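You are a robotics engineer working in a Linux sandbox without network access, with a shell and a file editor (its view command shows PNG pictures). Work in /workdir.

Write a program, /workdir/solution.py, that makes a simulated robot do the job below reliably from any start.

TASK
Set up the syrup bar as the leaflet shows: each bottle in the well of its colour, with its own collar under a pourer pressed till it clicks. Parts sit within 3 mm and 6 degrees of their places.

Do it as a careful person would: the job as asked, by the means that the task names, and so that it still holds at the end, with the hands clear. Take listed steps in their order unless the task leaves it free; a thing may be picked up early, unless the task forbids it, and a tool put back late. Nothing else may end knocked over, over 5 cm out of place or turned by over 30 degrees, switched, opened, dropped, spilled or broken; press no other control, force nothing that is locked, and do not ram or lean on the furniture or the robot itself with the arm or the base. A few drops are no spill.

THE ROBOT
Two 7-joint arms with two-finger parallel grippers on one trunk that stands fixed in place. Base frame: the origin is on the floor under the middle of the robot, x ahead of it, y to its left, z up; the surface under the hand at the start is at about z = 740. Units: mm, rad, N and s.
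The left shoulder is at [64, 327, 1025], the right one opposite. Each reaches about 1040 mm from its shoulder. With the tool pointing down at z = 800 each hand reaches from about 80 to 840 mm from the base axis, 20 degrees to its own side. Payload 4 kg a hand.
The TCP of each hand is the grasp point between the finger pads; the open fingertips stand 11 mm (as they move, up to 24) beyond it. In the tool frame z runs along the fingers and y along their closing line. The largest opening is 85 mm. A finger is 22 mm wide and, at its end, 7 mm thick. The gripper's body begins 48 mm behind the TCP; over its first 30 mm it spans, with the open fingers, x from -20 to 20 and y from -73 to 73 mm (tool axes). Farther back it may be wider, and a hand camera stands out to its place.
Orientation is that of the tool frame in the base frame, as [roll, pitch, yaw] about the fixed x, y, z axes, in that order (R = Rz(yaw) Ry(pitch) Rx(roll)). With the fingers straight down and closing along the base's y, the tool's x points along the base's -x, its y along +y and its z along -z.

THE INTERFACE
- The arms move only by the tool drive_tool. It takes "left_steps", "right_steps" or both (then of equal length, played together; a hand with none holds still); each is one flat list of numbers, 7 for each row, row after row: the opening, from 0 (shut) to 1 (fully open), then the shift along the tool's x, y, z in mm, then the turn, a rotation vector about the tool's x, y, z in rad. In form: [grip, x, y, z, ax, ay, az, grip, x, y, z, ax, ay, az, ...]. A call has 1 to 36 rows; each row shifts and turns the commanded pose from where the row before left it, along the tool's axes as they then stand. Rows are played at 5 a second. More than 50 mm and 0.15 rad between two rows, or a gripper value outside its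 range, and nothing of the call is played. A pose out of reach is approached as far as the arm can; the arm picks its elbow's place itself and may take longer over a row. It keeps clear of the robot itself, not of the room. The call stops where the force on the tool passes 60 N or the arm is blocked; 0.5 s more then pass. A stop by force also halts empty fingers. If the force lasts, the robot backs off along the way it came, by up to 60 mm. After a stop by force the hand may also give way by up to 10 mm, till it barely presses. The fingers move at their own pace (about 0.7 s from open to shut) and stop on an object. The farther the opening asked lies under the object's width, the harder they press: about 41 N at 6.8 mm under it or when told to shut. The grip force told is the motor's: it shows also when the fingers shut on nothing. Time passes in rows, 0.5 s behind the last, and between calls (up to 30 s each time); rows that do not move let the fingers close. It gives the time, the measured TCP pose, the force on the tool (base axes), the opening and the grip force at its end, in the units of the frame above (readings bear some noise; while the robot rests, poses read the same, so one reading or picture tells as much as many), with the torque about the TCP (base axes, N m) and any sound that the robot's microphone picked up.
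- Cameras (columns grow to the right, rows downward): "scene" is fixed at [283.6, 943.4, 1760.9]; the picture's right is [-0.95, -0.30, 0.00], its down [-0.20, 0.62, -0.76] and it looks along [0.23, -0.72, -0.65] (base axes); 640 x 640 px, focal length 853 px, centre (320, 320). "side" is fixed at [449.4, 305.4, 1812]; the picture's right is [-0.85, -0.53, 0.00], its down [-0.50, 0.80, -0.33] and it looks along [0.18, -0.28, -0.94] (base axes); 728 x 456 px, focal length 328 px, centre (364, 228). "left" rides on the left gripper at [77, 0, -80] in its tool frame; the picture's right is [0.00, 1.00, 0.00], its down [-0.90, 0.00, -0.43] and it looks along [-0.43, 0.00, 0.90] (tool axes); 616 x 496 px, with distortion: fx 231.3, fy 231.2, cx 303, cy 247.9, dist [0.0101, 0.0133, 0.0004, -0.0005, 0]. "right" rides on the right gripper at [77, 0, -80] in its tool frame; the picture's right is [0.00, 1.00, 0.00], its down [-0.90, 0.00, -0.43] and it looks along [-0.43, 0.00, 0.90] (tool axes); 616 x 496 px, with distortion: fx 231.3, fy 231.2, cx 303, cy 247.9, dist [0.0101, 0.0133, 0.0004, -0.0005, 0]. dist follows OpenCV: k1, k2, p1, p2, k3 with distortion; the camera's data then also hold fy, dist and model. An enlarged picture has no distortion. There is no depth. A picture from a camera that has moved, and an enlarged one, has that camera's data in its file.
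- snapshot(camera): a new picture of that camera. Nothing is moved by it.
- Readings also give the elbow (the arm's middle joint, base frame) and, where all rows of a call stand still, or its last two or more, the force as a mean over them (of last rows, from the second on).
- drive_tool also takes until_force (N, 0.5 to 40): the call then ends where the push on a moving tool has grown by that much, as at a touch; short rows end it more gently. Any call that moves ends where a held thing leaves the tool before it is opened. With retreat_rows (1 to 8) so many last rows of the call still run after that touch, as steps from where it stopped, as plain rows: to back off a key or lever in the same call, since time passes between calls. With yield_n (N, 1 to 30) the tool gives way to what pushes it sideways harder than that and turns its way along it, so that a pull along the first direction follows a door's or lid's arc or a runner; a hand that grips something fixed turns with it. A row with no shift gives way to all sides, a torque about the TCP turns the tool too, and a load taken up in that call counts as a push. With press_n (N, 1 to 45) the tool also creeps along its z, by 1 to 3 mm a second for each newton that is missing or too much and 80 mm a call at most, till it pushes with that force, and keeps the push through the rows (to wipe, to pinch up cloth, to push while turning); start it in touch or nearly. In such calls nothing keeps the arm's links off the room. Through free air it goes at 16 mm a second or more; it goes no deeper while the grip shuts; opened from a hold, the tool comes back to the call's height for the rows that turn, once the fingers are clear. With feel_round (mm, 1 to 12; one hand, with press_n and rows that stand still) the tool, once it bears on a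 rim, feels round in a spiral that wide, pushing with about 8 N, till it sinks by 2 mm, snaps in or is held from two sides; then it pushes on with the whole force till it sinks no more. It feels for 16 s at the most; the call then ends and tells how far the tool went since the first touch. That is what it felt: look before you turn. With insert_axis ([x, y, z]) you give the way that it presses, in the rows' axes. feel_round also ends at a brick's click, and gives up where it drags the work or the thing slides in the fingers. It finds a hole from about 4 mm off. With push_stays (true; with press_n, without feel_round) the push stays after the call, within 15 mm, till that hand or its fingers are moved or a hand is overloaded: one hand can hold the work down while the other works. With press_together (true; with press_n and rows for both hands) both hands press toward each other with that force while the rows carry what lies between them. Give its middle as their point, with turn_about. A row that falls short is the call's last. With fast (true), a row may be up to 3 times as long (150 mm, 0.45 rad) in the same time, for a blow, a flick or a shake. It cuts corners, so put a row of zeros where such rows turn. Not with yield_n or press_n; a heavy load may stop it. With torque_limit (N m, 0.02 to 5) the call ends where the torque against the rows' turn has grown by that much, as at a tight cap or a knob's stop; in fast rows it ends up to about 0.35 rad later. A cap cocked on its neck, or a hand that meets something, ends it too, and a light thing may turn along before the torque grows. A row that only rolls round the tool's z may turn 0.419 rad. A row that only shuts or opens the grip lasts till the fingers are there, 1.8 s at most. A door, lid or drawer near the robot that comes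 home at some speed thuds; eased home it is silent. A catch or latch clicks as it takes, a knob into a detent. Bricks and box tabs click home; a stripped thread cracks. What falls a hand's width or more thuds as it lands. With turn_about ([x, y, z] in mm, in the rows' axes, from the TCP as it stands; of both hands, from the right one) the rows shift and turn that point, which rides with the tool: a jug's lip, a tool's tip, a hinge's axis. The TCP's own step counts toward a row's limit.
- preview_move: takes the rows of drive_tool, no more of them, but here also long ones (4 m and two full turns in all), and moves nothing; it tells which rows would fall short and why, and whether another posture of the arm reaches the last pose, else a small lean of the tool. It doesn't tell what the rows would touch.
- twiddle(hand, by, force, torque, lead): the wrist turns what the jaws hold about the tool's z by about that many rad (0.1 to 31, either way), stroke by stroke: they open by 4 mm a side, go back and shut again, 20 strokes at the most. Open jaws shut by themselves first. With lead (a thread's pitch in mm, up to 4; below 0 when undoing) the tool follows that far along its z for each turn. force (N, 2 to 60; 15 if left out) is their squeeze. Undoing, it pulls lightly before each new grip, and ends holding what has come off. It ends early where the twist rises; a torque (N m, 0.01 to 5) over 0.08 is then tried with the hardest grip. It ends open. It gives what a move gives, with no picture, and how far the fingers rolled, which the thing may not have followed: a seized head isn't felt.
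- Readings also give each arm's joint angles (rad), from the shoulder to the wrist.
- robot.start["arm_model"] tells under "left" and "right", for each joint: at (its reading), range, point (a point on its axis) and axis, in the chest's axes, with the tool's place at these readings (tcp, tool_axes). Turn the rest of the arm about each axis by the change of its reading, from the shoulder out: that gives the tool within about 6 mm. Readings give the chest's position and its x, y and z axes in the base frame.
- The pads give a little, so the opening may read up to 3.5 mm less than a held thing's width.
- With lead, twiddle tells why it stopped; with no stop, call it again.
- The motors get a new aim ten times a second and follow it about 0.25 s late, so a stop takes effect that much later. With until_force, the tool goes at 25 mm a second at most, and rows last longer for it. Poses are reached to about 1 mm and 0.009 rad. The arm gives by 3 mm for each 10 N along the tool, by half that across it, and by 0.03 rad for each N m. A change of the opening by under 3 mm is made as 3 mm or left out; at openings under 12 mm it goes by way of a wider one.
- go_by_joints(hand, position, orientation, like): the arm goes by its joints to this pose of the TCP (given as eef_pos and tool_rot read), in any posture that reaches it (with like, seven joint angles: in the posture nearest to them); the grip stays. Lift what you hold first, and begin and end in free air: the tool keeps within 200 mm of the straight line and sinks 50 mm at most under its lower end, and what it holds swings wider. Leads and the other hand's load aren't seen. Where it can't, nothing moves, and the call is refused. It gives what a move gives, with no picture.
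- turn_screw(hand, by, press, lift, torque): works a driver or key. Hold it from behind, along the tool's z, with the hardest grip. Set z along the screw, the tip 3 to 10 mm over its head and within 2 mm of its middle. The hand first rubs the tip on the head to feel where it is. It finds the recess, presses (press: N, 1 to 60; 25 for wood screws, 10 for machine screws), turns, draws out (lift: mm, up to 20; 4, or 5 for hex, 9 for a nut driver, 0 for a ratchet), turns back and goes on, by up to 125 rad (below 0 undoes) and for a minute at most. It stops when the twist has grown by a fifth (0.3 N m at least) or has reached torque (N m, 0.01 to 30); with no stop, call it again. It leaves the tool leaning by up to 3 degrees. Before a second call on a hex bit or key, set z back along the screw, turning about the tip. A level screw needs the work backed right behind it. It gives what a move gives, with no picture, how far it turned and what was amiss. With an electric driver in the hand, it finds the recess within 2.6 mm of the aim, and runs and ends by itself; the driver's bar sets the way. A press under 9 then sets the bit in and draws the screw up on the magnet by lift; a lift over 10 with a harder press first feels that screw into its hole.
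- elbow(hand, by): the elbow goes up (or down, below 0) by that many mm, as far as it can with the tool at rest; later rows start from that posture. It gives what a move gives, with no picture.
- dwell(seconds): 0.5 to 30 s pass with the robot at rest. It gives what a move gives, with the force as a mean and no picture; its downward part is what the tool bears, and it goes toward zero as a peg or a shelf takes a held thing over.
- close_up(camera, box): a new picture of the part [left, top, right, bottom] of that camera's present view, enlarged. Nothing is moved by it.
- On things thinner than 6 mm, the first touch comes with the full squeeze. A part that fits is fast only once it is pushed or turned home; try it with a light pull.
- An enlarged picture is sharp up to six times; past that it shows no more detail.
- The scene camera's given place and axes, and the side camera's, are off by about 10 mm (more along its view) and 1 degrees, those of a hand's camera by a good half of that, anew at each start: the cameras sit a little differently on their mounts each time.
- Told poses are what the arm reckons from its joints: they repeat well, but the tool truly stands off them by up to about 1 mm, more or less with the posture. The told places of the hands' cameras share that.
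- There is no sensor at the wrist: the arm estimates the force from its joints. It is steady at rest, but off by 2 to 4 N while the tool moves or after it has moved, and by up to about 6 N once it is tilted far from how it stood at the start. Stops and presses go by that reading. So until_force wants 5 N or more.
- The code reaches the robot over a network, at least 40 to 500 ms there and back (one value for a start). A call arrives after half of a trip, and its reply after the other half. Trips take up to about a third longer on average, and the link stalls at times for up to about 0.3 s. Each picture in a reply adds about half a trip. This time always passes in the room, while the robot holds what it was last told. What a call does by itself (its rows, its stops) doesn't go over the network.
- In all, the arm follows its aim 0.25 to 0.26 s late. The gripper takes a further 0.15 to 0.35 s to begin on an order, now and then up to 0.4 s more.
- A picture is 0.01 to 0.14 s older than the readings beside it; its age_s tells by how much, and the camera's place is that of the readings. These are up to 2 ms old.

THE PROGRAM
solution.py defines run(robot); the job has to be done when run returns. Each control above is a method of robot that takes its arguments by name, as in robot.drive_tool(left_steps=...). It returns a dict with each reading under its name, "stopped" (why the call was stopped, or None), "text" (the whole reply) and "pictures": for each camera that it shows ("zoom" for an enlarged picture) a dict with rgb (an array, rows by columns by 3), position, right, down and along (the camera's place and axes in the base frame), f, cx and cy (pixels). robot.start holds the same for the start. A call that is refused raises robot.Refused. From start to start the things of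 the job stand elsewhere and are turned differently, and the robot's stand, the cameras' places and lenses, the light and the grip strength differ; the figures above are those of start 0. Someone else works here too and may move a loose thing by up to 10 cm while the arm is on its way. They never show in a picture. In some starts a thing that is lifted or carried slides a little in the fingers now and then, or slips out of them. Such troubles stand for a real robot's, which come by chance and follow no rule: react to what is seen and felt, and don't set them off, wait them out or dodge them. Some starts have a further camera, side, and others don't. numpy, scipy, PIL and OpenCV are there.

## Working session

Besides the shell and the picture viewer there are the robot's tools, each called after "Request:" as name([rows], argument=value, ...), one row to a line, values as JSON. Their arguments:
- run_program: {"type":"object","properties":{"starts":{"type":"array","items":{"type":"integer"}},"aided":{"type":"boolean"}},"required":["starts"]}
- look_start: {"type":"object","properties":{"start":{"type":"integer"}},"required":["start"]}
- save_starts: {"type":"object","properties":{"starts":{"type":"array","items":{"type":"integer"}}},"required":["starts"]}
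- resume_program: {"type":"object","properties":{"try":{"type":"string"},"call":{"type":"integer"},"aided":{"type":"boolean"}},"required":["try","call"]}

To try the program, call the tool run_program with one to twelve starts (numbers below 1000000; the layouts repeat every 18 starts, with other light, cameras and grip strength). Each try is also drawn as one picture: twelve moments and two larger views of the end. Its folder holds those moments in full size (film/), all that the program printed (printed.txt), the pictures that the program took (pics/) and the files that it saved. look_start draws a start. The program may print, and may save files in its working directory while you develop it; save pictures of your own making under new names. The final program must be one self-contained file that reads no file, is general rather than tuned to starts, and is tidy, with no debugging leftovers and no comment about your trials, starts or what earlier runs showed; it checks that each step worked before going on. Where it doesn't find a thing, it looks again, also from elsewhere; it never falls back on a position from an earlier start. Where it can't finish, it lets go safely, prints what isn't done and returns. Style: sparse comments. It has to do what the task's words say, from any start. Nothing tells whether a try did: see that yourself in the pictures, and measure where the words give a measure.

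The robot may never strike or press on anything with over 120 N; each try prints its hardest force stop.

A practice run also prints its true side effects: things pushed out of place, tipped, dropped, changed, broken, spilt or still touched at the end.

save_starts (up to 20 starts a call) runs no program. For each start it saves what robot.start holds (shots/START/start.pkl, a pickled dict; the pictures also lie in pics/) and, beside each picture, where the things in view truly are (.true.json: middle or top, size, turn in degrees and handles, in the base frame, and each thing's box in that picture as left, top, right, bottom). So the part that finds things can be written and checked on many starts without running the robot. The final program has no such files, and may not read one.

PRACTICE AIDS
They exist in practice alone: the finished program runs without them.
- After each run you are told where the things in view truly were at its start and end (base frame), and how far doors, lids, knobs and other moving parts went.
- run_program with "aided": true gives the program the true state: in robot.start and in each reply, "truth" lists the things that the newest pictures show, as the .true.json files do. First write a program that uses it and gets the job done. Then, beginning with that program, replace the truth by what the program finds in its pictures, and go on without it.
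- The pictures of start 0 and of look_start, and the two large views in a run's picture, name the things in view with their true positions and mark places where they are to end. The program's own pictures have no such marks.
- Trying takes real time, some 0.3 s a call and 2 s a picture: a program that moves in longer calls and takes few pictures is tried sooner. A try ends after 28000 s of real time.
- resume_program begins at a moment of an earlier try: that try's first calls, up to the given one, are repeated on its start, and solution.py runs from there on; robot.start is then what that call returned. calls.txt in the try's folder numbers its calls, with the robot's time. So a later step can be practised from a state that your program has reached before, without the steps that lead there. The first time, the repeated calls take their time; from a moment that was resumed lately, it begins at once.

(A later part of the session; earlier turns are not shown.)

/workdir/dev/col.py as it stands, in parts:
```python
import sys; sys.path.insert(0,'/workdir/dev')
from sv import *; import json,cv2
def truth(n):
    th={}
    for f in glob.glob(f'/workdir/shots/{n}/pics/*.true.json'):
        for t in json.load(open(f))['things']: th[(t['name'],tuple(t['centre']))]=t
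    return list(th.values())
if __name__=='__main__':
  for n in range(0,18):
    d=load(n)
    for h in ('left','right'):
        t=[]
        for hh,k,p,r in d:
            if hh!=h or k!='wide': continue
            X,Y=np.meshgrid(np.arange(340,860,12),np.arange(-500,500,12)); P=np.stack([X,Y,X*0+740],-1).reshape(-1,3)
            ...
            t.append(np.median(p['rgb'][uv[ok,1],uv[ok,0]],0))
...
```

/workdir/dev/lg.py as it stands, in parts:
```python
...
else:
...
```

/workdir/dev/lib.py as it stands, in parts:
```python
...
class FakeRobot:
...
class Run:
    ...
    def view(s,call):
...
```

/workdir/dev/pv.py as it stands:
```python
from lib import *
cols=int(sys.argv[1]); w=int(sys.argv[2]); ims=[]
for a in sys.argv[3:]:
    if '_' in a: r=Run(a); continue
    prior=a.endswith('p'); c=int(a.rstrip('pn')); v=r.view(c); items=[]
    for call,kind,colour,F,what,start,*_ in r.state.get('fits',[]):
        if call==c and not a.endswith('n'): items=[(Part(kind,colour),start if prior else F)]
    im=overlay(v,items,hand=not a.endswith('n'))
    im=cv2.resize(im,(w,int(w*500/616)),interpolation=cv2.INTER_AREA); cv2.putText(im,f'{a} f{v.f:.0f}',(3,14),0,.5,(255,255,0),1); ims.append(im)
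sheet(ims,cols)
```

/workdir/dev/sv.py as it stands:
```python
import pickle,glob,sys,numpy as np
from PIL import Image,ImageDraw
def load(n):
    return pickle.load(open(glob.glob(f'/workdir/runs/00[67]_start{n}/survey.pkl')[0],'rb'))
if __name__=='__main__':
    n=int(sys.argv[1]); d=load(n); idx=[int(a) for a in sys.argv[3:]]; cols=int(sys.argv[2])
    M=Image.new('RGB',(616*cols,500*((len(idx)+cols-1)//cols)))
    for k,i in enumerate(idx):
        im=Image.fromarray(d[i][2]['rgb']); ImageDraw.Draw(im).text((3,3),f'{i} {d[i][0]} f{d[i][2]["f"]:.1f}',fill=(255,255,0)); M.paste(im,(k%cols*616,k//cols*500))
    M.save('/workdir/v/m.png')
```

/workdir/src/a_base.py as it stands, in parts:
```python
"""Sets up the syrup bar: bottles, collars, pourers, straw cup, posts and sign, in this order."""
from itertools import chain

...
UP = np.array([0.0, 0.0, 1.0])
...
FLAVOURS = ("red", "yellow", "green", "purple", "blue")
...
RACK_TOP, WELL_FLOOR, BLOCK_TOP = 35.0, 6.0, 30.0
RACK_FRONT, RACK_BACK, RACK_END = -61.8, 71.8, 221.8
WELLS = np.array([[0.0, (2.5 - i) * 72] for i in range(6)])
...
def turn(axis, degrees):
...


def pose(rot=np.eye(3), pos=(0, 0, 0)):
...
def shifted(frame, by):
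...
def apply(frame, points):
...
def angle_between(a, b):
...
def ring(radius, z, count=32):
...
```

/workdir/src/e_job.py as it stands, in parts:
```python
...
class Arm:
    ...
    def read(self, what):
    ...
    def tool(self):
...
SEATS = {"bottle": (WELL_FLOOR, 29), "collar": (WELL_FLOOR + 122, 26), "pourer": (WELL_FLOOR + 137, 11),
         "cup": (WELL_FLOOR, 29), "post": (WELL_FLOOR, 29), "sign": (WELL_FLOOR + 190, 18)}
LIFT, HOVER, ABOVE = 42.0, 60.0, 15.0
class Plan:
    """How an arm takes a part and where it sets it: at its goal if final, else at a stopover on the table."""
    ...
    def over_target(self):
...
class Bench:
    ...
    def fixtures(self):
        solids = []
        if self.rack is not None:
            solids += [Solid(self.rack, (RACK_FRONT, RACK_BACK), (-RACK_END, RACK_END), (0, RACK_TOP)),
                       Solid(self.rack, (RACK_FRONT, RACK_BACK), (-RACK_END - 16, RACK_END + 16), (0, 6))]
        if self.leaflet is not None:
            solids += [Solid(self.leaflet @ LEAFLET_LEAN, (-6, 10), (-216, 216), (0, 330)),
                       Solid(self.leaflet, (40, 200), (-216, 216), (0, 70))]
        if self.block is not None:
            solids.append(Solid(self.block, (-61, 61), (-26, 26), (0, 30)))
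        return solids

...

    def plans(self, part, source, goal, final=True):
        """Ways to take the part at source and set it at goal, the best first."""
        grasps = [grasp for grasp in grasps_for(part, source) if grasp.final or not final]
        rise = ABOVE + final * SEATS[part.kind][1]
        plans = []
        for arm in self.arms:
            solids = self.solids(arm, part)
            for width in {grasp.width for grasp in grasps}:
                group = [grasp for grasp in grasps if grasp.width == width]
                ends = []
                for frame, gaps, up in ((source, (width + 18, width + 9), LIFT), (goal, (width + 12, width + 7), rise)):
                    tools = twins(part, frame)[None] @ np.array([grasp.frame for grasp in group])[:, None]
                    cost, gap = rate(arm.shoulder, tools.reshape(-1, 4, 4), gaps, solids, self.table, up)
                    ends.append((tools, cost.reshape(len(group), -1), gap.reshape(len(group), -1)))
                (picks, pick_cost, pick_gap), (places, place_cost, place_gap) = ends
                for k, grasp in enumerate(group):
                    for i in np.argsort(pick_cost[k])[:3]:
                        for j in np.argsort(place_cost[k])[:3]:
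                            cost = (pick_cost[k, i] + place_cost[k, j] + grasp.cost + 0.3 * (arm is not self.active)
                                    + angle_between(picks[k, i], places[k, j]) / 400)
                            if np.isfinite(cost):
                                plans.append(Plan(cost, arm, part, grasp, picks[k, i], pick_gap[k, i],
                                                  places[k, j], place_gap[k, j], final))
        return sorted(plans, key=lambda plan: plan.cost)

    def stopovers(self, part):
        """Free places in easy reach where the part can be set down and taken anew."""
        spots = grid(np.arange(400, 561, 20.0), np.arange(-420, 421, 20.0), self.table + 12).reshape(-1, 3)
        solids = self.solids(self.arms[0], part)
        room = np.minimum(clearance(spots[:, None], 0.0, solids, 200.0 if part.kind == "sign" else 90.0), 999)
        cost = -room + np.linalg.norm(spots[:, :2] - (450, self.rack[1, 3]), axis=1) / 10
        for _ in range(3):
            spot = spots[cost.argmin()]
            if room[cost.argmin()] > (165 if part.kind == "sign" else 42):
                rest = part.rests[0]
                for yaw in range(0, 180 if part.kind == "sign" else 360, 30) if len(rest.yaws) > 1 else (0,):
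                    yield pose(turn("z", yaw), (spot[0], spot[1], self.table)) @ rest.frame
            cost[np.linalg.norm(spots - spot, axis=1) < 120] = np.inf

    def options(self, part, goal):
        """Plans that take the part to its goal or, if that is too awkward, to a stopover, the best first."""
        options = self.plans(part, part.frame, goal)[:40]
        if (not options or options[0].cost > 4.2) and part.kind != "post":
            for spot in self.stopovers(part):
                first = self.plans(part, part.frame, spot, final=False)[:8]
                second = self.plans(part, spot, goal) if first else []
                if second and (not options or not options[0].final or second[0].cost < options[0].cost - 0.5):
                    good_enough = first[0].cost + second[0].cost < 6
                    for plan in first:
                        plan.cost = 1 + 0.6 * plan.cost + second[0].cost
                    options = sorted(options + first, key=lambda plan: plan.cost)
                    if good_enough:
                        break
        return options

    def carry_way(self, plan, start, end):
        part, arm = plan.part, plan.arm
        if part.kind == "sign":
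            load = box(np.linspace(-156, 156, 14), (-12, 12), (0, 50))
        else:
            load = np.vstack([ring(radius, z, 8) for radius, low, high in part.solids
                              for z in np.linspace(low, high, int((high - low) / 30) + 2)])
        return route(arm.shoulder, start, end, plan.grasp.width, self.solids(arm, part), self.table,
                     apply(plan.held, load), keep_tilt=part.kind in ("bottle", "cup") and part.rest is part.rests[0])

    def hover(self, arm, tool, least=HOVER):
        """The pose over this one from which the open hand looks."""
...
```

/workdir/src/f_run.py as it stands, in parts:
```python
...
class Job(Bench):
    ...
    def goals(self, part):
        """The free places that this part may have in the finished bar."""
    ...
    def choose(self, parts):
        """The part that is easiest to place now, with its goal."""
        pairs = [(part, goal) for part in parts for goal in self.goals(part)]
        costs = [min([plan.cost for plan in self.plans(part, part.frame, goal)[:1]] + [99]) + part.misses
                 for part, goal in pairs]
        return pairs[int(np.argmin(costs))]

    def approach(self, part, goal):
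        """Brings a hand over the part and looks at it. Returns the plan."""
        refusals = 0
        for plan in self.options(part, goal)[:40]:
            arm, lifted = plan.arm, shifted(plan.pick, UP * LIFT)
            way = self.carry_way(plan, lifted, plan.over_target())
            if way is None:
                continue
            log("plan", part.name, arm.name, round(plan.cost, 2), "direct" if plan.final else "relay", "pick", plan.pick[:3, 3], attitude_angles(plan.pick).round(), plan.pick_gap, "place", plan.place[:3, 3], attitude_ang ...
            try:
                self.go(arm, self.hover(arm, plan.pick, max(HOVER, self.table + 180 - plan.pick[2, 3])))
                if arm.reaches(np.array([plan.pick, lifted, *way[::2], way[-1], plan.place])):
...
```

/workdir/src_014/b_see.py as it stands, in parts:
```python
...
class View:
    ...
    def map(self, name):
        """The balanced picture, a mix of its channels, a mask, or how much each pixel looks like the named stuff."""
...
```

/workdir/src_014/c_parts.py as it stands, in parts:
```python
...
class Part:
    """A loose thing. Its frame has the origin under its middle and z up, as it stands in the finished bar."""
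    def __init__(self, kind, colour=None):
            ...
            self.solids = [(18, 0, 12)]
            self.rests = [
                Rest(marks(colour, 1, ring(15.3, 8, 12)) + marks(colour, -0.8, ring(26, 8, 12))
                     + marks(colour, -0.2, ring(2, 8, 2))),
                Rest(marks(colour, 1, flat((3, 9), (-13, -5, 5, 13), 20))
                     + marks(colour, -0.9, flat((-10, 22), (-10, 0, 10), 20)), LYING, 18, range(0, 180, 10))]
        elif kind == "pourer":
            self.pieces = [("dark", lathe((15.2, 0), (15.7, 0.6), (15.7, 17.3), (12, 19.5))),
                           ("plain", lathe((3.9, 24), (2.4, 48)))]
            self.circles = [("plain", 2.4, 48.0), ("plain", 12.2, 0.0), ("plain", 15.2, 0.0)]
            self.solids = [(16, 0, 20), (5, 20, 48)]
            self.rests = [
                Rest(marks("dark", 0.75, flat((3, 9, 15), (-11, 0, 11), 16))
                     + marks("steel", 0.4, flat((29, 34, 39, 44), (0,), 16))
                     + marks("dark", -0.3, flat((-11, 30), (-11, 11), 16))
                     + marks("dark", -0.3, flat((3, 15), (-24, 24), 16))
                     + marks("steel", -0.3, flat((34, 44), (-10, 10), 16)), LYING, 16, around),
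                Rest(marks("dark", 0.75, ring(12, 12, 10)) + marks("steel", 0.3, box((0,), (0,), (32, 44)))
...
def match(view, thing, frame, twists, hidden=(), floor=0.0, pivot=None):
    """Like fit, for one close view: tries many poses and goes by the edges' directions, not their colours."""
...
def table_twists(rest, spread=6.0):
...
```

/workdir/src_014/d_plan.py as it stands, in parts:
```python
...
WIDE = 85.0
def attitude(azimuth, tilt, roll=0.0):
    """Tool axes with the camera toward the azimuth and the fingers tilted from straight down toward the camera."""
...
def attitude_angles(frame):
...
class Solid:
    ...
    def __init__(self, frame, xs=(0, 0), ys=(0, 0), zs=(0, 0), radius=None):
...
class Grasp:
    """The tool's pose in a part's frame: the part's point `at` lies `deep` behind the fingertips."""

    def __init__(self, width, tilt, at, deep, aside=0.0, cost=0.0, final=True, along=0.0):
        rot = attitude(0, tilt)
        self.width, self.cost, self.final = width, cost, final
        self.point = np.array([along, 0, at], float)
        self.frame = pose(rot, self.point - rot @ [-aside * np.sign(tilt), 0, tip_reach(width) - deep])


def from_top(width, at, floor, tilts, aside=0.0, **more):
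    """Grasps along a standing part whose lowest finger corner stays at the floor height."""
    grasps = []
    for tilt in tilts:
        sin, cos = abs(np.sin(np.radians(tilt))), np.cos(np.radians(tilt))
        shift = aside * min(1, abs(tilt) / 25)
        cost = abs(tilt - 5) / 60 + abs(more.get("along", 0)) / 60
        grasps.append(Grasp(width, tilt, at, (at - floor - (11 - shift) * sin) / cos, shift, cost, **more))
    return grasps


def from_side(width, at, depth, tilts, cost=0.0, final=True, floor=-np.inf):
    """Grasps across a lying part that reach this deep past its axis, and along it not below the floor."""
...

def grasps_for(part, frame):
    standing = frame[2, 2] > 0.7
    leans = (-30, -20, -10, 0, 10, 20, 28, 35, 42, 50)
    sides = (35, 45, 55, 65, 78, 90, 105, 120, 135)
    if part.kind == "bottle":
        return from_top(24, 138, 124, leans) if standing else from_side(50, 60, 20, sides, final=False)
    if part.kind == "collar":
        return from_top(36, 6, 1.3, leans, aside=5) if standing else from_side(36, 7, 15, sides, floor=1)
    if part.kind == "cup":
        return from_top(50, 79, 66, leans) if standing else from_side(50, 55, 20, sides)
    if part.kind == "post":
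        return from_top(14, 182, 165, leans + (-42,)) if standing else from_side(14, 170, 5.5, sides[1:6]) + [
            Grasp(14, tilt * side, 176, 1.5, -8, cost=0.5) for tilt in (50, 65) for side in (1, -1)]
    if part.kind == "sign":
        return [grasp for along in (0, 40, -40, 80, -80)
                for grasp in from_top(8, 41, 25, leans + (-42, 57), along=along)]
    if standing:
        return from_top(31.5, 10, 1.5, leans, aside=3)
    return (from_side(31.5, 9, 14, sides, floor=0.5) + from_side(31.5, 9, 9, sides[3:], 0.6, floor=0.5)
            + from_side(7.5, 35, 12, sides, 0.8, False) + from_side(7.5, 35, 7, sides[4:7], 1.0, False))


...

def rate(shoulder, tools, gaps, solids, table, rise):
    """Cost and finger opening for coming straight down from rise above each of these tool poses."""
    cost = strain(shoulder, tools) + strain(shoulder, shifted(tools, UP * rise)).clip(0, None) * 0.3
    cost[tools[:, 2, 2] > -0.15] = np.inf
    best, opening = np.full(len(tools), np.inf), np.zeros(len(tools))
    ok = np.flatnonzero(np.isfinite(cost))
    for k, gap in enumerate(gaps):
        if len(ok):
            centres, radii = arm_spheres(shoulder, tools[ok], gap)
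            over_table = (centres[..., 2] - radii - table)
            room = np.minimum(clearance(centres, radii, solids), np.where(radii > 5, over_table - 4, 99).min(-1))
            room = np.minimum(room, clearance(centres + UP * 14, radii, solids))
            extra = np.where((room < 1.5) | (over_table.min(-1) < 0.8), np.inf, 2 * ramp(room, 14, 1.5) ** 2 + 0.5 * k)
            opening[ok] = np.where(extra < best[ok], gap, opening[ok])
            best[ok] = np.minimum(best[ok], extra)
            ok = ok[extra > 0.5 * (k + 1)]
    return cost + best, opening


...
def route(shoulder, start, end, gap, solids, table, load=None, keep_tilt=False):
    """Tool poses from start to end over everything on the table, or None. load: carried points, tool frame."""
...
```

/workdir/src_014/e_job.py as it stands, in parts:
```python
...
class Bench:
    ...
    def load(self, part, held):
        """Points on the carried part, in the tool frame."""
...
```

```bash
cd /workdir; python3 dev/lg.py 015_start1 268 282 | cut -c1-250; python3 - <<'EOF'
p='src/d_plan.py'; s=open(p).read()
a=s.index("def grasps_for(part, frame):"); b=s.index("def rate(shoulder")
s=s[:a]+'''def grasps_for(part, frame, fine):
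    standing = frame[2, 2] > 0.7
    leans = [*range(-30, 51, 5)] if fine else [-30, -20, -10, 0, 10, 20, 28, 35, 42, 50]
    sides = [*range(35, 141, 5)] if fine else [35, 45, 55, 65, 78, 90, 105, 120, 135]
    steep = [tilt for tilt in sides if 60 < tilt < 125]
    if part.kind == "bottle":
        return from_top(24, 138, 124, leans) if standing else from_side(50, 60, 20, sides, final=False)
    if part.kind == "collar":
        return from_top(36, 6, 1.3, leans, aside=5) if standing else from_side(36, 7, 15, sides, floor=1)
    if part.kind == "cup":
        return from_top(50, 79, 66, leans) if standing else from_side(50, 55, 20, sides)
    if part.kind == "post":
        return from_top(14, 182, 165, leans + [-42]) if standing else from_side(14, 170, 5.5, sides) + [
            Grasp(14, tilt * side, 176, 1.5, -8, cost=0.5) for tilt in (50, 65) for side in (1, -1)]
    if part.kind == "sign":
        return [grasp for along in (0, 40, -40, 80, -80)
                for grasp in from_top(8, 41, 25, leans + [57], along=along)]
    if standing:
        return from_top(31.5, 10, 1.5, leans, aside=3)
    return (from_side(31.5, 9, 14, sides, floor=0.5) + from_side(31.5, 9, 9, steep, 0.6, floor=0.5)
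            + from_side(7.5, 35, 12, sides, 0.8, False) + from_side(7.5, 35, 7, steep, 1.0, False)
            + fine * (from_side(31.5, 9, 5, steep, 1.5, False) + from_side(7.5, 38, 4, steep, 1.5, False)))


def twins(part, frame, fine):
    """The frames that the part may be said to have, by its symmetry."""
    frames = frame @ pose(turn("z", np.arange(0, 360, 180 if part.kind == "sign" else 4 if fine else 12)))
    if part.kind == "collar" and frame[2, 2] < 0.7:
        frames = np.concatenate([frames, frames @ pose(turn("x", 180), (0, 0, 12))])
    return frames


'''+s[b:]
open(p,'w').write(s)
p='src/e_job.py'; s=open(p).read()
a=s.index("    def plans(self, part, source, goal, final=True):"); b=s.index("    def stopovers(self, part):")
s=s[:a]+'''    def ends(self, arm, part, frame, grasps, margins, rise, fine=False):
        """For each of the grasps, the best few tool poses at this frame: (cost, pose, finger opening)."""
        solids, ends = self.solids(arm, part), {}
        for width in {grasp.width for grasp in grasps}:
            group = [grasp for grasp in grasps if grasp.width == width]
            tools = twins(part, frame, fine)[None] @ np.array([grasp.frame for grasp in group])[:, None]
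            rated = rate(arm.shoulder, tools.reshape(-1, 4, 4), np.add(width, margins), solids, self.table, rise)
            for grasp, own, cost, gap in zip(group, tools, *np.reshape(rated, (2, len(group), -1))):
                ends[grasp] = [(cost[k], own[k], gap[k]) for k in np.argsort(cost)[:3] if np.isfinite(cost[k])]
        return {grasp: ends[grasp] for grasp in grasps if ends[grasp]}

    def picks(self, part, frame, fine=False):
        grasps = grasps_for(part, frame, fine)
        return {arm: self.ends(arm, part, frame, grasps, (18, 9, 5)[:2 + fine], LIFT, fine) for arm in self.arms}

    def plans(self, part, picks, goal, final=True):
        """Ways to set the part at goal after one of these picks, the best first."""
        plans = []
        for arm, own in picks.items():
            grasps = [grasp for grasp in own if grasp.final or not final]
            for grasp, places in self.ends(arm, part, goal, grasps, (12, 7), ABOVE + final * SEATS[part.kind][1]).items():
                for pick, place in product(own[grasp], places):
                    cost = (pick[0] + place[0] + grasp.cost + 0.3 * (arm is not self.active)
                            + angle_between(pick[1], place[1]) / 400)
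                    plans.append(Plan(cost, arm, part, grasp, *pick[1:], *place[1:], final))
        return sorted(plans, key=lambda plan: plan.cost)

'''+s[b:]
a=s.index("    def options(self, part, goal):"); b=s.index("    def carry_way(self, plan, start, end):")
s=s[:a]+'''    def options(self, part, goal):
        """Plans that take the part to its goal or, if that is too awkward, to a stopover, the best first."""
        for fine in (False, True):
            picks = self.picks(part, part.frame, fine)
            direct, relayed = self.plans(part, picks, goal)[:30], []
            least = direct[0].cost if direct else np.inf
            for spot in self.stopovers(part) if least > 4.2 and part.kind != "post" else ():
                first = self.plans(part, picks, spot, final=False)[:10]
                second = self.plans(part, self.picks(part, spot), goal) if first else []
                if second and second[0].cost < least - 0.5:
                    relayed += first
                    total = first[0].cost + second[0].cost
                    for plan in first:
                        plan.cost = 1 + 0.6 * plan.cost + second[0].cost
                    if total < 6:
                        break
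            yield from sorted(direct + relayed, key=lambda plan: plan.cost)[:40]

'''+s[b:]
s=s.replace("(-RACK_END, RACK_END), (0, RACK_TOP)),","(-RACK_END, RACK_END), (0, RACK_TOP - 0.5)),")
open(p,'w').write(s)
p='src/a_base.py'; s=open(p).read()
s=s.replace('from itertools import chain','from itertools import chain, product')
open(p,'w').write(s)
p='src/f_run.py'; s=open(p).read()
s=s.replace("for plan in self.options(part, goal)[:40]:","for plan in self.options(part, goal):")
s=s.replace('''        pairs = [(part, goal) for part in parts for goal in self.goals(part)]
        costs = [min([plan.cost for plan in self.plans(part, part.frame, goal)[:1]] + [99]) + part.misses
                 for part, goal in pairs]
        return pairs[int(np.argmin(costs))]
''','''        rated = []
        for part in parts:
            picks = self.picks(part, part.frame)
            for goal in self.goals(part):
                cost = min([plan.cost for plan in self.plans(part, picks, goal)[:1]] + [9])
                rated.append((cost + 2 * part.misses, part, goal))
        return min(rated, key=lambda entry: entry[0])[1:]
''')
open(p,'w').write(s)
EOF
cat > dev/sim.py <<'EOF'
from lib import *
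def setup(n):
    j=Job(FakeRobot(n)); R,L,f=pickle.load(open(f'/workdir/dev/found{n}.pkl','rb')); j.rack,j.leaflet=R,L
    j.wells=dict(zip(FLAVOURS+(None,),WELLS))
    tr=truth(n); f=[x for x in f if x[0] not in('cup','post')]+[(t['name'].split()[-1],None,pose(pos=[*t['centre'][:2],740])) for t in tr if t['name'].split()[-1] in('cup','post')]
    for p in j.parts:
        x=next((x for x in f if x[0]==p.kind and x[1]==p.colour),None)
        if x is None: print('missing',p.name); continue
        p.frame=x[2]; f=[y for y in f if y is not x]
    a,c=[p.frame[:3,3] for p in j.parts if p.kind=='post']; j.block=pose(turn('z',np.degrees(np.arctan2(*(a-c)[1::-1]))),(a+c)/2)
    for a in j.arms: a.aim=a.rest
    return j
def simulate(j):
    out=''
    for kind in SEATS:
        for it in range(16):
            left=[p for p in j.kind(kind,False) if p.frame is not None and p.misses<3]
            if not left: break
            p,goal=j.choose(left); ok=False
            for k,pl in enumerate(j.options(p,goal)):
                arm=pl.arm
                if j.carry_way(pl,shifted(pl.pick,UP*LIFT),pl.over_target()) is None: continue
                H=j.hover(arm,pl.pick,max(HOVER,j.table+180-pl.pick[2,3]))
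                r1=route(arm.shoulder,arm.aim if arm is j.active else arm.rest,H,WIDE,j.solids(arm),740)
                if r1 is None: out+='(unwind)'; r1=route(arm.shoulder,arm.rest,H,WIDE,j.solids(arm),740)
                if r1 is not None: ok=True; break
            if not ok: out+=f'{kind[:3]} FAIL at {p.frame[:2,3].round()}; '; p.misses+=3; continue
            A,B=attitude_angles(pl.pick),attitude_angles(pl.place)
            if pl.cost>2.5 or k or not pl.final or kind=='sign': out+=f"{kind[:3]}{'' if pl.final else '>>'}{arm.name[0]} {pl.cost:.1f}{'#%d'%k if k else ''} t{A[1]:.0f}"+(f'/{B[1]:.0f}' if kind=='pourer' else '')+(f' a{pl.grasp.point[0]:.0f}' if kind=='sign' else '')+'; '
            p.frame,p.placed=(goal,True) if pl.final else (pl.target,False); j.active=arm; arm.aim=j.hover(arm,pl.place)
    return out
if __name__=='__main__':
  for n in map(int,sys.argv[1:]):
    t0=time.time(); print(n,simulate(setup(n)),round(time.time()-t0),flush=True)
EOF
cd dev; export OMP_NUM_THREADS=1; (python3 sim.py 0 1 2 3 4 5 6 7 8 > /tmp/a.txt 2>&1 &  python3 sim.py 9 10 11 12 13 14 15 16 17 > /tmp/b.txt 2>&1; wait); cat /tmp/a.txt /tmp/b.txt
```

```text
268 left 3 at [821. 166.3 801.5] [-11.8 19.9 0.2] err [0.5 0.3 -0.3] F [0.0, 0.5, 0.7] gap 54.3
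269 left 7 {uf8} at [820.8 166.4 766.] [-11.9 20. -0.3] err [0.3 0.4 -0.8] F [1.3, 0.8, 1.4] gap 54.3
270 left 2 at [820.7 166.5 766.5] [-11.9 20. -0.3] err [0.1 0.4 -0.1] F [0.7, 0.4, 0.9] gap 34.8
271 in hand [0. -0.2 0.4] 0.0 0.93 loose [-0.5 -0.2 1.3] 1.2 0.95 
272 left 4 at [820.7 166.2 809.3] [-11.9 20. -0.3] err [0.2 0.2 0.5] F [1.0, 1.9, 0.7] gap 34.8
273 left 14 at [676.8 15.9 934.9] [-24. 20.3 0.] err [-0.4 0.5 -0.6] F [-0.1, 2.2, 1.6] gap 34.8
274 in hand [0. -0.1 -0.1] 0.0 0.81 loose [-0.7 -0.1 -1.7] 2.6 0.96 SLID
275 left 3 at [678.7 14.7 933.9] [-23.9 17.2 0.2] err [-0.7 0.3 -0.3] F [0.5, 1.8, -0.3] gap 34.8
276 in hand [-0. -0. -0.] 0.0 0.96 loose [0.1 -0. -0.1] 0.3 0.96 
276 rack offset [0. 0.] nan
277 left 2 at [678.9 14.3 926.6] [-24. 17.3 0.1] err [-0.5 -0. -0.6] F [0.8, 1.4, 0.3] gap 34.8
278 left 8 {uf6} at [678.8 14.2 891.8] [-24. 17.4 0.1] err [-0.6 -0.1 1.6] F [-0.6, 0.7, 4.4] gap 34.8
278 remaining -1.4 -1.4
279 left 2 at [678.8 14. 889.8] [-24. 17.4 0.1] err [-0.4 -0.3 -0.8] F [0.3, 0.7, 2.1] gap 48.1
280 left 4 at [678.4 14. 932.1] [-24. 17.4 0.1] err [-0.4 0. 0.3] F [1.3, 1.5, -0.2] gap 48.1
281 left 3 at [676.6 16.3 954.3] [-24.4 20. -0.] err [-0.6 0.9 -0.5] F [2.5, 0.8, 0.7] gap 48.1
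282 left 2 at [676.6 16.3 954.] [-24.4 19.9 -0.] err [-0.4 0.6 -0.7] F [2.5, 1.0, 0.7] gap 85.3
0 pour 3.1 t25/-65; pou>>l 3.4 t15/15; sigl 2.8 t57 a0;  4
1 poul 3.4 t12/-78; pou>>r 4.9 t25/25; posr 1.1#3 t42; sigr 2.1 t57 a0;  6
2 sigr 3.6 t35 a0;  4
3 pou>>r 3.4 t-25/-25; pou>>r 3.7 t-25/-25; pou>>l 4.8 t-25/-25; sig>>r 3.3 t-10 a0; sigr 2.1 t-30 a0;  5
4 pour 2.6 t-12/78; poul 3.2 t-25/65; pou>>l 4.0 t0/0; sig>>r 4.7 t0 a0; sigr 3.6 t42 a0;  4
5 poul 3.6 t12/-78; pou>>r 4.0 t-35/-35; posr 1.2#3 t42; sigl 3.5 t57 a-40;  4
6 pou>>l 3.1 t0/0; sig>>r 4.6 t0 a0; sigr 3.5 t42 a0;  5
7 pou>>r 3.3 t-35/-35; pou>>l 3.5 t15/15; sig>>r 4.7 t0 a0; sigr 3.6 t42 a0;  5
8 pour 4.1 t12/-78; posr 0.7#1 t28; sigr 3.3 t35 a0;  4
9 pour 2.5 t-45/45; pou>>r 3.2 t0/0; sig>>r 4.0 t0 a0; sigr 2.8 t-30 a40;  5
10 colr 2.6 t10; sigl 4.2#2 t57 a0;  5
11 poul 2.7 t25/-65; pou>>l 5.5 t10/10; sigl 3.3#7 t50 a40;  8
12 pou>>l 3.1 t15/15; pour 1.4#3 t-35/55; pou>>l 4.8 t-30/-30; pour 1.6#2 t-35/55; sigr 2.4 t57 a0;  5
13 coll 2.6 t20; pour 3.2 t-12/78; pour 3.8 t12/-78; sigr 2.1 t50 a0;  4
14 coll 2.9 t42; sig FAIL at [ 774. -326.];  6
15 poul 2.8 t-12/78; sig>>r 4.7#1 t0 a0; sigr 3.6 t42 a0;  5
16 poul 2.7 t-45/45; pou>>l 4.8 t-12/-12; sigl 2.8 t57 a0;  5
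17 coll 2.7 t35; pou>>r 5.5 t10/10; sig FAIL at [ 814. -118.];  8
```

```bash
cd /workdir; python3 - <<'EOF'
p='src/d_plan.py'; s=open(p).read()
s=s.replace('''    def __init__(self, width, tilt, at, deep, aside=0.0, cost=0.0, final=True, along=0.0):
        rot = attitude(0, tilt)
''','''    def __init__(self, width, tilt, at, deep, aside=0.0, cost=0.0, final=True, along=0.0, roll=0.0):
        rot = attitude(0, tilt, roll)
''')
s=s.replace('''def from_top(width, at, floor, tilts, aside=0.0, **more):
    """Grasps along a standing part whose lowest finger corner stays at the floor height."""
''','''def from_top(width, at, floor, tilts, aside=0.0, along=0.0, roll=0.0):
    """Grasps along a standing part whose lowest finger corner stays at the floor height."""
''').replace('''        cost = abs(tilt - 5) / 60 + abs(more.get("along", 0)) / 60
        grasps.append(Grasp(width, tilt, at, (at - floor - (11 - shift) * sin) / cos, shift, cost, **more))
''','''        cost = abs(tilt - 5) / 60 + abs(along) / 60 + abs(roll) / 8
        deep = (at - floor - (11 - shift) * sin) / cos
        grasps.append(Grasp(width, tilt, at, deep, shift, cost, not roll, along, roll))
''').replace('''        return [grasp for along in (0, 40, -40, 80, -80)
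                for grasp in from_top(8, 41, 25, leans + [57], along=along)]
''','''        return [grasp for along in (0, 40, -40, 80, -80) for roll in ((0, 6, -6, 12, -12, 18, -18) if fine else (0,))
                for grasp in from_top(8, 41, 25, leans + [57], along=along, roll=roll)]
''')
open(p,'w').write(s)
EOF
cd dev; cat > t13.py <<'EOF'
from sim import *
for n in (14,17):
    j=setup(n); p=j.kind('sign')[0]; print(p.frame[:3,3],p.frame[:3,0],j.block[:3,3],j.leaflet[:3,3]); print(simulate(j))
EOF
python3 t13.py; python3 pv.py 4 400 015_start2 423p 426p 429p 429 015_start4 426p 429p 432p 432 015_start3 264p 269p 272p 272 2>&1 | tail -2; python3 lg.py 015_start2 424 440 | grep -E "in hand|remain|went"; python3 lg.py 015_start4 426 440| grep -E "in hand|remain|went"; python3 lg.py 015_start3 266 281| grep -E "in hand|remain|went"
```

```text
[ 773.65 -326.24  739.65] [-0.01  1.    0.  ] [ 569.5 -431.   740. ] [856.   -42.   739.65]
coll 2.9 t42; sig FAIL at [ 774. -326.]; 
[ 813.99 -118.26  739.91] [-0.17  0.99  0.  ] [ 717.5 -377.   740. ] [880.   -90.   739.91]
coll 2.7 t35; pou>>r 5.5 t10/10; sig>>r 5.8 t-15 a40; sigr 2.5 t50 a0; 
    k=s.calls.index(call); m=s.state['views'][k]
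ValueError: 423 is not in list
426 in hand [0.1 -0.1 0.] 0.1 0.86 loose [-2.5 -0.1 1.6] 8.0 0.91 
429 in hand [0.3 0.1 0.] 0.1 0.73 loose [-3.2 0.1 0.1] 2.6 0.92 SLID
431 in hand [-0.3 0.3 -0.2] 0.1 0.84 loose [-1.2 0.3 3.5] 6.7 0.9 
434 left 3 {'press_n': 9, , 'feel_round': 3.5} at [679. -153.2 917.6] [-71.6 42.7 -0.2] err [0.9 0.4 0.1] F [1.0, 0.3, 10.2] gap 31.6 ['the left tool went since the first touch: [0.6, 0.8, -0.1]']
434 remaining 7.5 7.6
437 in hand [0.1 -0.2 0.1] 0.0 0.84 loose [1.3 -0.2 0.5] 3.6 0.86 
440 left 3 {'press_n': 9, , 'feel_round': 3.5} at [680. -154.1 917.9] [-73.1 42.7 -0.2] err [-0.4 -0.8 0.1] F [3.3, 1.6, 9.6] gap 31.6 ['the left tool went since the first touch: [-0.2, -0.7, 0.0]']
440 remaining 7.8 7.9
429 in hand [-0.5 -0.1 -0.4] 0.1 0.85 loose [-0.4 -0.1 -0.6] 0.1 0.85 
432 in hand [-0. -0. -0.] 0.0 0.74 loose [-2.8 -0. -0.8] 4.2 0.9 SLID
434 in hand [0. 0.1 -0.] 0.0 0.89 loose [-0.2 0.1 0.1] 0.2 0.89 
437 left 3 {'press_n': 9, , 'feel_round': 3.5} at [668.9 -88.8 904.8] [12.2 69.9 -0.] err [-0.3 0. -9.8] F [-0.2, 2.2, 1.4] gap 31.2 ['the left tool went since the first touch: [-0.4, -0.3, -9.7]', 'stops so far: 1', 'stopped in row 3 (left hand): it sank and 
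437 remaining 9.7 -0.1
269 in hand [0.2 -0.1 0.1] 0.1 0.87 loose [0.2 -0.1 -0.3] 0.7 0.88 
272 in hand [-0.2 -0.5 -0.] 0.0 0.65 loose [0.8 -0.5 3.3] 4.2 0.8 SLID
274 in hand [0. 0.3 -0.1] 0.0 0.83 loose [0.2 0.3 -0.4] 0.2 0.83 
276 remaining 2.1 2.1
```

```bash
cd /workdir/dev; python3 pv.py 3 540 015_start2 426p 429p 429 015_start4 429p 432p 432 015_start3 269p 272p 272; python3 lg.py 015_start2 440 456 | grep -E "in hand|remain|went" | cut -c1-230
cat > t13.py <<'EOF'
from sim import *
j=setup(14); simulate(j); p=j.kind('sign')[0]; goal=j.goals(p)[0]
for fine in (0,1):
    pk=j.picks(p,p.frame,bool(fine)); print({a.name:len(v) for a,v in pk.items()})
print([s[:3,3] for s in j.stopovers(p)][::6])
for k,pl in enumerate(j.options(p,goal)):
    if k<8: print(round(pl.cost,1),pl.final,pl.arm.name,pl.pick[:3,3],attitude_angles(pl.pick).round(),attitude_angles(pl.place).round(),j.carry_way(pl,shifted(pl.pick,UP*LIFT),pl.over_target()) is not None)
EOF
python3 t13.py
```

```text
440 left 3 {'press_n': 9, , 'feel_round': 3.5} at [680. -154.1 917.9] [-73.1 42.7 -0.2] err [-0.4 -0.8 0.1] F [3.3, 1.6, 9.6] gap 31.6 ['the left tool went since the first touch: [-0.2, -0.7, 0.0]']
440 remaining 7.8 7.9
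443 in hand [-0.1 0. -0.1] 0.0 0.85 loose [-1.7 0. 0.1] 1.4 0.87 
446 left 3 {'press_n': 9, , 'feel_round': 3.5} at [678.1 -154.7 917.5] [-71.3 42.6 0.4] err [2. -1.8 0.2] F [2.2, 1.2, 10.5] gap 31.6 ['the left tool went since the first touch: [1.5, -0.9, 0.0]']
446 remaining 7.2 7.4
449 in hand [0.1 0.1 0.1] 0.0 0.83 loose [2.1 0.1 1.8] 7.5 0.88 
452 left 3 {'press_n': 9, , 'feel_round': 3.5} at [677.1 -149.7 906.6] [-72.2 43.7 -0.1] err [-2.6 1.7 -11.] F [1.7, 0.4, 2.7] gap 31.6 ['the left tool went since the first touch: [-2.3, 1.8, -10.7]', 'stopped in row 3 (left hand)
452 remaining 7.5 -3.5
{'left': 0, 'right': 17}
{'left': 0, 'right': 370}
[array([400.  , -40.  , 739.65]), array([ 400.  , -160.  ,  739.65]), array([400.  ,  80.  , 739.65])]
5.5 False right [ 773.65 -326.24  788.65] [-90.   0.  -0.] [ 0.  0. -0.] False
5.5 False right [ 773.65 -326.24  788.65] [90.  0. -0.] [ 0.  0. -0.] False
5.6 False right [ 773.64 -324.56  790.2 ] [ 90. -10.  -0.] [  0. -10.  -0.] False
5.6 False right [ 773.66 -327.93  790.2 ] [-90. -10.  -0.] [  0. -10.  -0.] False
5.9 False right [ 773.93 -366.24  788.65] [-90.   0.  -0.] [ 0.  0. -0.] False
6.0 False right [ 773.92 -364.56  790.2 ] [ 90. -10.  -0.] [  0. -10.  -0.] False
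6.1 False right [ 773.93 -366.24  788.65] [90.  0. -0.] [ 0.  0. -0.] False
6.1 False right [ 773.64 -324.56  790.2 ] [-90.  10.  -0.] [ 0. 10. -0.] False
```

View /workdir/v/m.png

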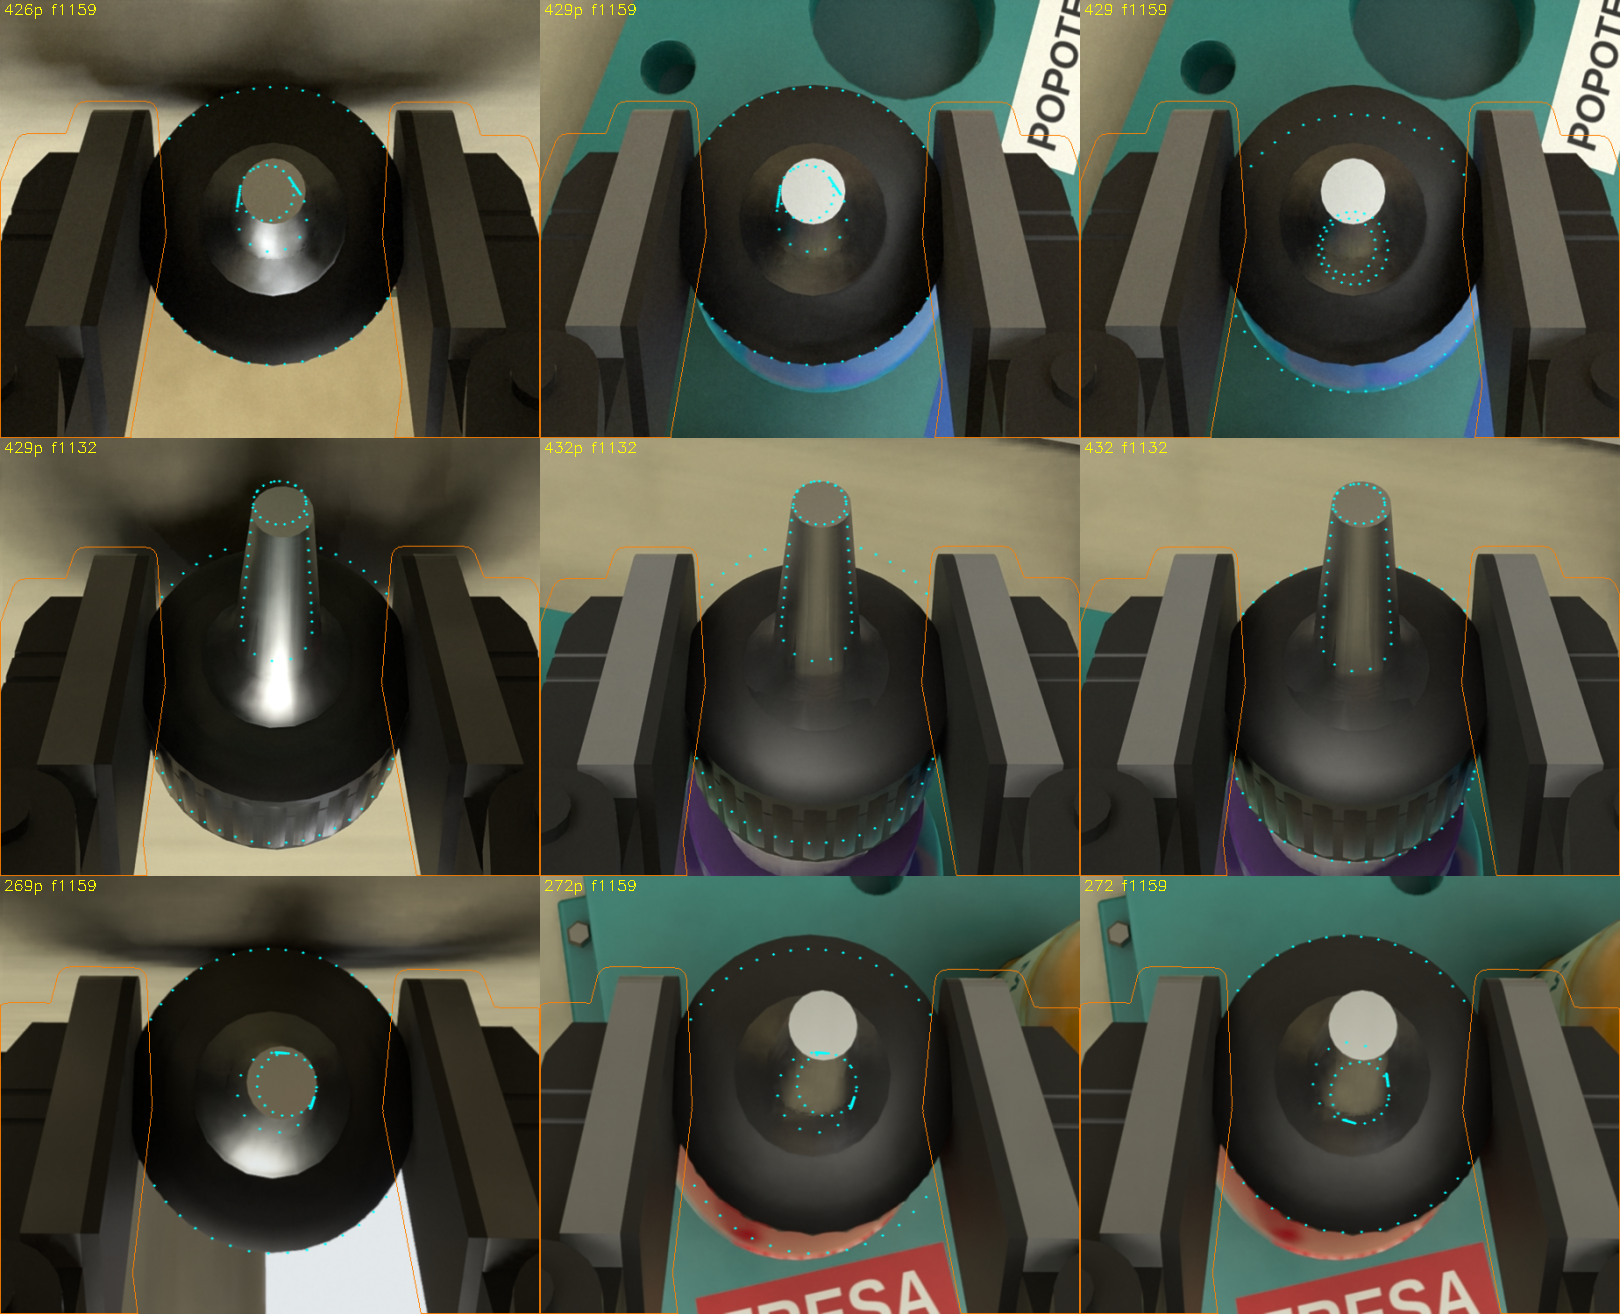

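```bash
cd /workdir; sed -i 's/lathe((3.9, 24), (2.4, 48))/lathe((4.2, 24), (2.8, 48))/; s/("plain", 2.4, 48.0)/("plain", 2.8, 48.0)/' src/c_parts.py; cd dev; cat > t14.py <<'EOF'
from lib import *
import lib,collections
lo,hi=int(sys.argv[1]),int(sys.argv[2])
def ed(image):
    dx, dy = (cv2.Sobel(image, cv2.CV_32F, *order) * 1000 for order in ((1, 0), (0, 1)))
    edge = cv2.Canny(dx.astype(np.int16), dy.astype(np.int16), lo, hi, L2gradient=True) > 0
    facing = np.arctan2((2 * dx * dy).sum(-1), (dx * dx - dy * dy).sum(-1))
    return np.array([cv2.distanceTransform(np.uint8(~edge | (np.cos(facing - k * np.pi / 6) < 0.8)), cv2.DIST_L2, 5) for k in range(12)])
lib.edge_distances=ed
D=collections.defaultdict(list); big=[]
for name in sys.argv[3:]:
    r=Run(name); pts=sorted(r.state['points']); n=0
    for call,kind,colour,F,what,start,share,pivot in r.state['fits']:
        n=0 if what=='inspect' else n+1
        if kind=='sign' and what=='hand' or n>2 and what=='hand': continue
        v=r.view(call); p=Part(kind,colour); p.frame=start
        if what=='hand':
            x,y,z=v.tool[:3,:3].T; none=np.zeros(3); tw=np.block([[x, none], [z, none], [none, y], [y, none], [none, x], [none, z]])
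            still,a=match(v,p,start,tw*np.c_[[0.4, 0.4, 0.003, 0.3, 0.003, 0.003]],pivot=pivot); slid,b=match(v,p,still,tw[:3]*np.c_[[3,3,.06]],pivot=pivot)
            D[kind,'gain'].append(b-a); D[kind,'hand'].append(a)
            if b-a>.06: big.append(f'{name[-1]}:{call} {kind[:3]} n{n} {a:.2f}>{b:.2f} {(v.tool[:3,:3].T@(apply(slid@np.linalg.inv(start),pivot)-pivot)).round(1)} {angle_between(slid,start):.0f}')
        elif what=='inspect' and share>.7:
            D[kind,'insp'].append(match(v,p,F,table_twists(p.rest,2.5),(),778 if kind=='post' else 0)[1])
            D[kind,'away'].append(-max(match(v,p,shifted(F,d),table_twists(p.rest,2.5),(),778 if kind=='post' else 0)[1] for d in ring(18,0,2)))
for k,v in D.items():
    if k[1]!='gain': print(k,np.round(np.percentile(np.abs(v),[0,50,100]),2),end='; ')
print(); print('\n'.join(big))
EOF
export OMP_NUM_THREADS=1; R="015_start1 015_start2 015_start3 015_start4"; (python3 t14.py 22 40 $R > /tmp/a.txt 2>&1 & python3 t14.py 60 110 $R > /tmp/b.txt 2>&1; wait); cat /tmp/a.txt /tmp/b.txt
```

```text
('bottle', 'insp') [0.84 0.89 0.92]; ('bottle', 'away') [0.3  0.54 0.64]; ('bottle', 'hand') [0.83 0.91 0.95]; ('collar', 'insp') [0.9  0.91 0.94]; ('collar', 'away') [0.39 0.62 0.69]; ('collar', 'hand') [0.81 0.93 0.97]; ('pourer', 'insp') [0.84 0.89 0.94]; ('pourer', 'away') [0.38 0.61 0.81]; ('pourer', 'hand') [0.29 0.92 0.97]; ('cup', 'insp') [0.91 0.95 0.95]; ('cup', 'away') [0.39 0.49 0.71]; ('cup', 'hand') [0.86 0.96 0.98]; ('post', 'insp') [0.92 0.93 0.94]; ('post', 'away') [0.48 0.64 0.77]; ('post', 'hand') [0.78 0.92 0.99]; ('sign', 'insp') [0.87 0.89 0.92]; ('sign', 'away') [0.77 0.84 0.92]; 
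1:274 col n2 0.81>0.96 [-1.  -0.1 -1.8] 3
3:272 pou n2 0.58>0.73 [0.6 0.1 2. ] 5
3:405 pou n1 0.42>0.82 [-2.5  0.6 -1.1] 0
3:408 pou n2 0.29>0.48 [-3.1 -0.3 -0.6] 1
4:148 bot n2 0.83>0.94 [-0.8 -0.2  2.7] 0
4:168 col n1 0.89>0.96 [-0.5  0.1  1.3] 1
4:233 col n1 0.90>0.97 [-1.1 -0.   0.9] 1
4:236 col n2 0.91>0.97 [-1.2 -0.   1. ] 1
4:257 col n2 0.91>0.97 [-0.5  0.1  1.3] 1
4:432 pou n2 0.75>0.94 [-2.8  0.2  0.6] 4
('bottle', 'insp') [0.82 0.88 0.92]; ('bottle', 'away') [0.12 0.21 0.46]; ('bottle', 'hand') [0.81 0.89 0.94]; ('collar', 'insp') [0.88 0.91 0.94]; ('collar', 'away') [0.2  0.35 0.41]; ('collar', 'hand') [0.85 0.92 0.97]; ('pourer', 'insp') [0.72 0.83 0.92]; ('pourer', 'away') [0.15 0.36 0.64]; ('pourer', 'hand') [0.48 0.88 0.97]; ('cup', 'insp') [0.86 0.89 0.93]; ('cup', 'away') [0.29 0.4  0.4 ]; ('cup', 'hand') [0.85 0.95 0.98]; ('post', 'insp') [0.88 0.91 0.93]; ('post', 'away') [0.32 0.37 0.57]; ('post', 'hand') [0.73 0.91 0.98]; ('sign', 'insp') [0.87 0.89 0.92]; ('sign', 'away') [0.77 0.83 0.92]; 
2:660 pos n1 0.73>0.81 [-0.7  0.   0.4] 1
3:272 pou n2 0.48>0.76 [ 1.6 -0.6  0.8] 5
3:405 pou n1 0.67>0.86 [-2.1  0.7 -2. ] 0
3:408 pou n2 0.50>0.77 [-2.4  0.6 -1.6] 0
3:696 pos n1 0.78>0.85 [ 0.8  0.  -1.3] 2
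4:148 bot n2 0.81>0.94 [-0.9 -0.1  2.7] 0
4:233 col n1 0.90>0.97 [-1.1 -0.   1. ] 1
4:257 col n2 0.91>0.97 [-0.6  0.   1.4] 1
4:432 pou n2 0.68>0.89 [-2.7  0.3  0.5] 4
```

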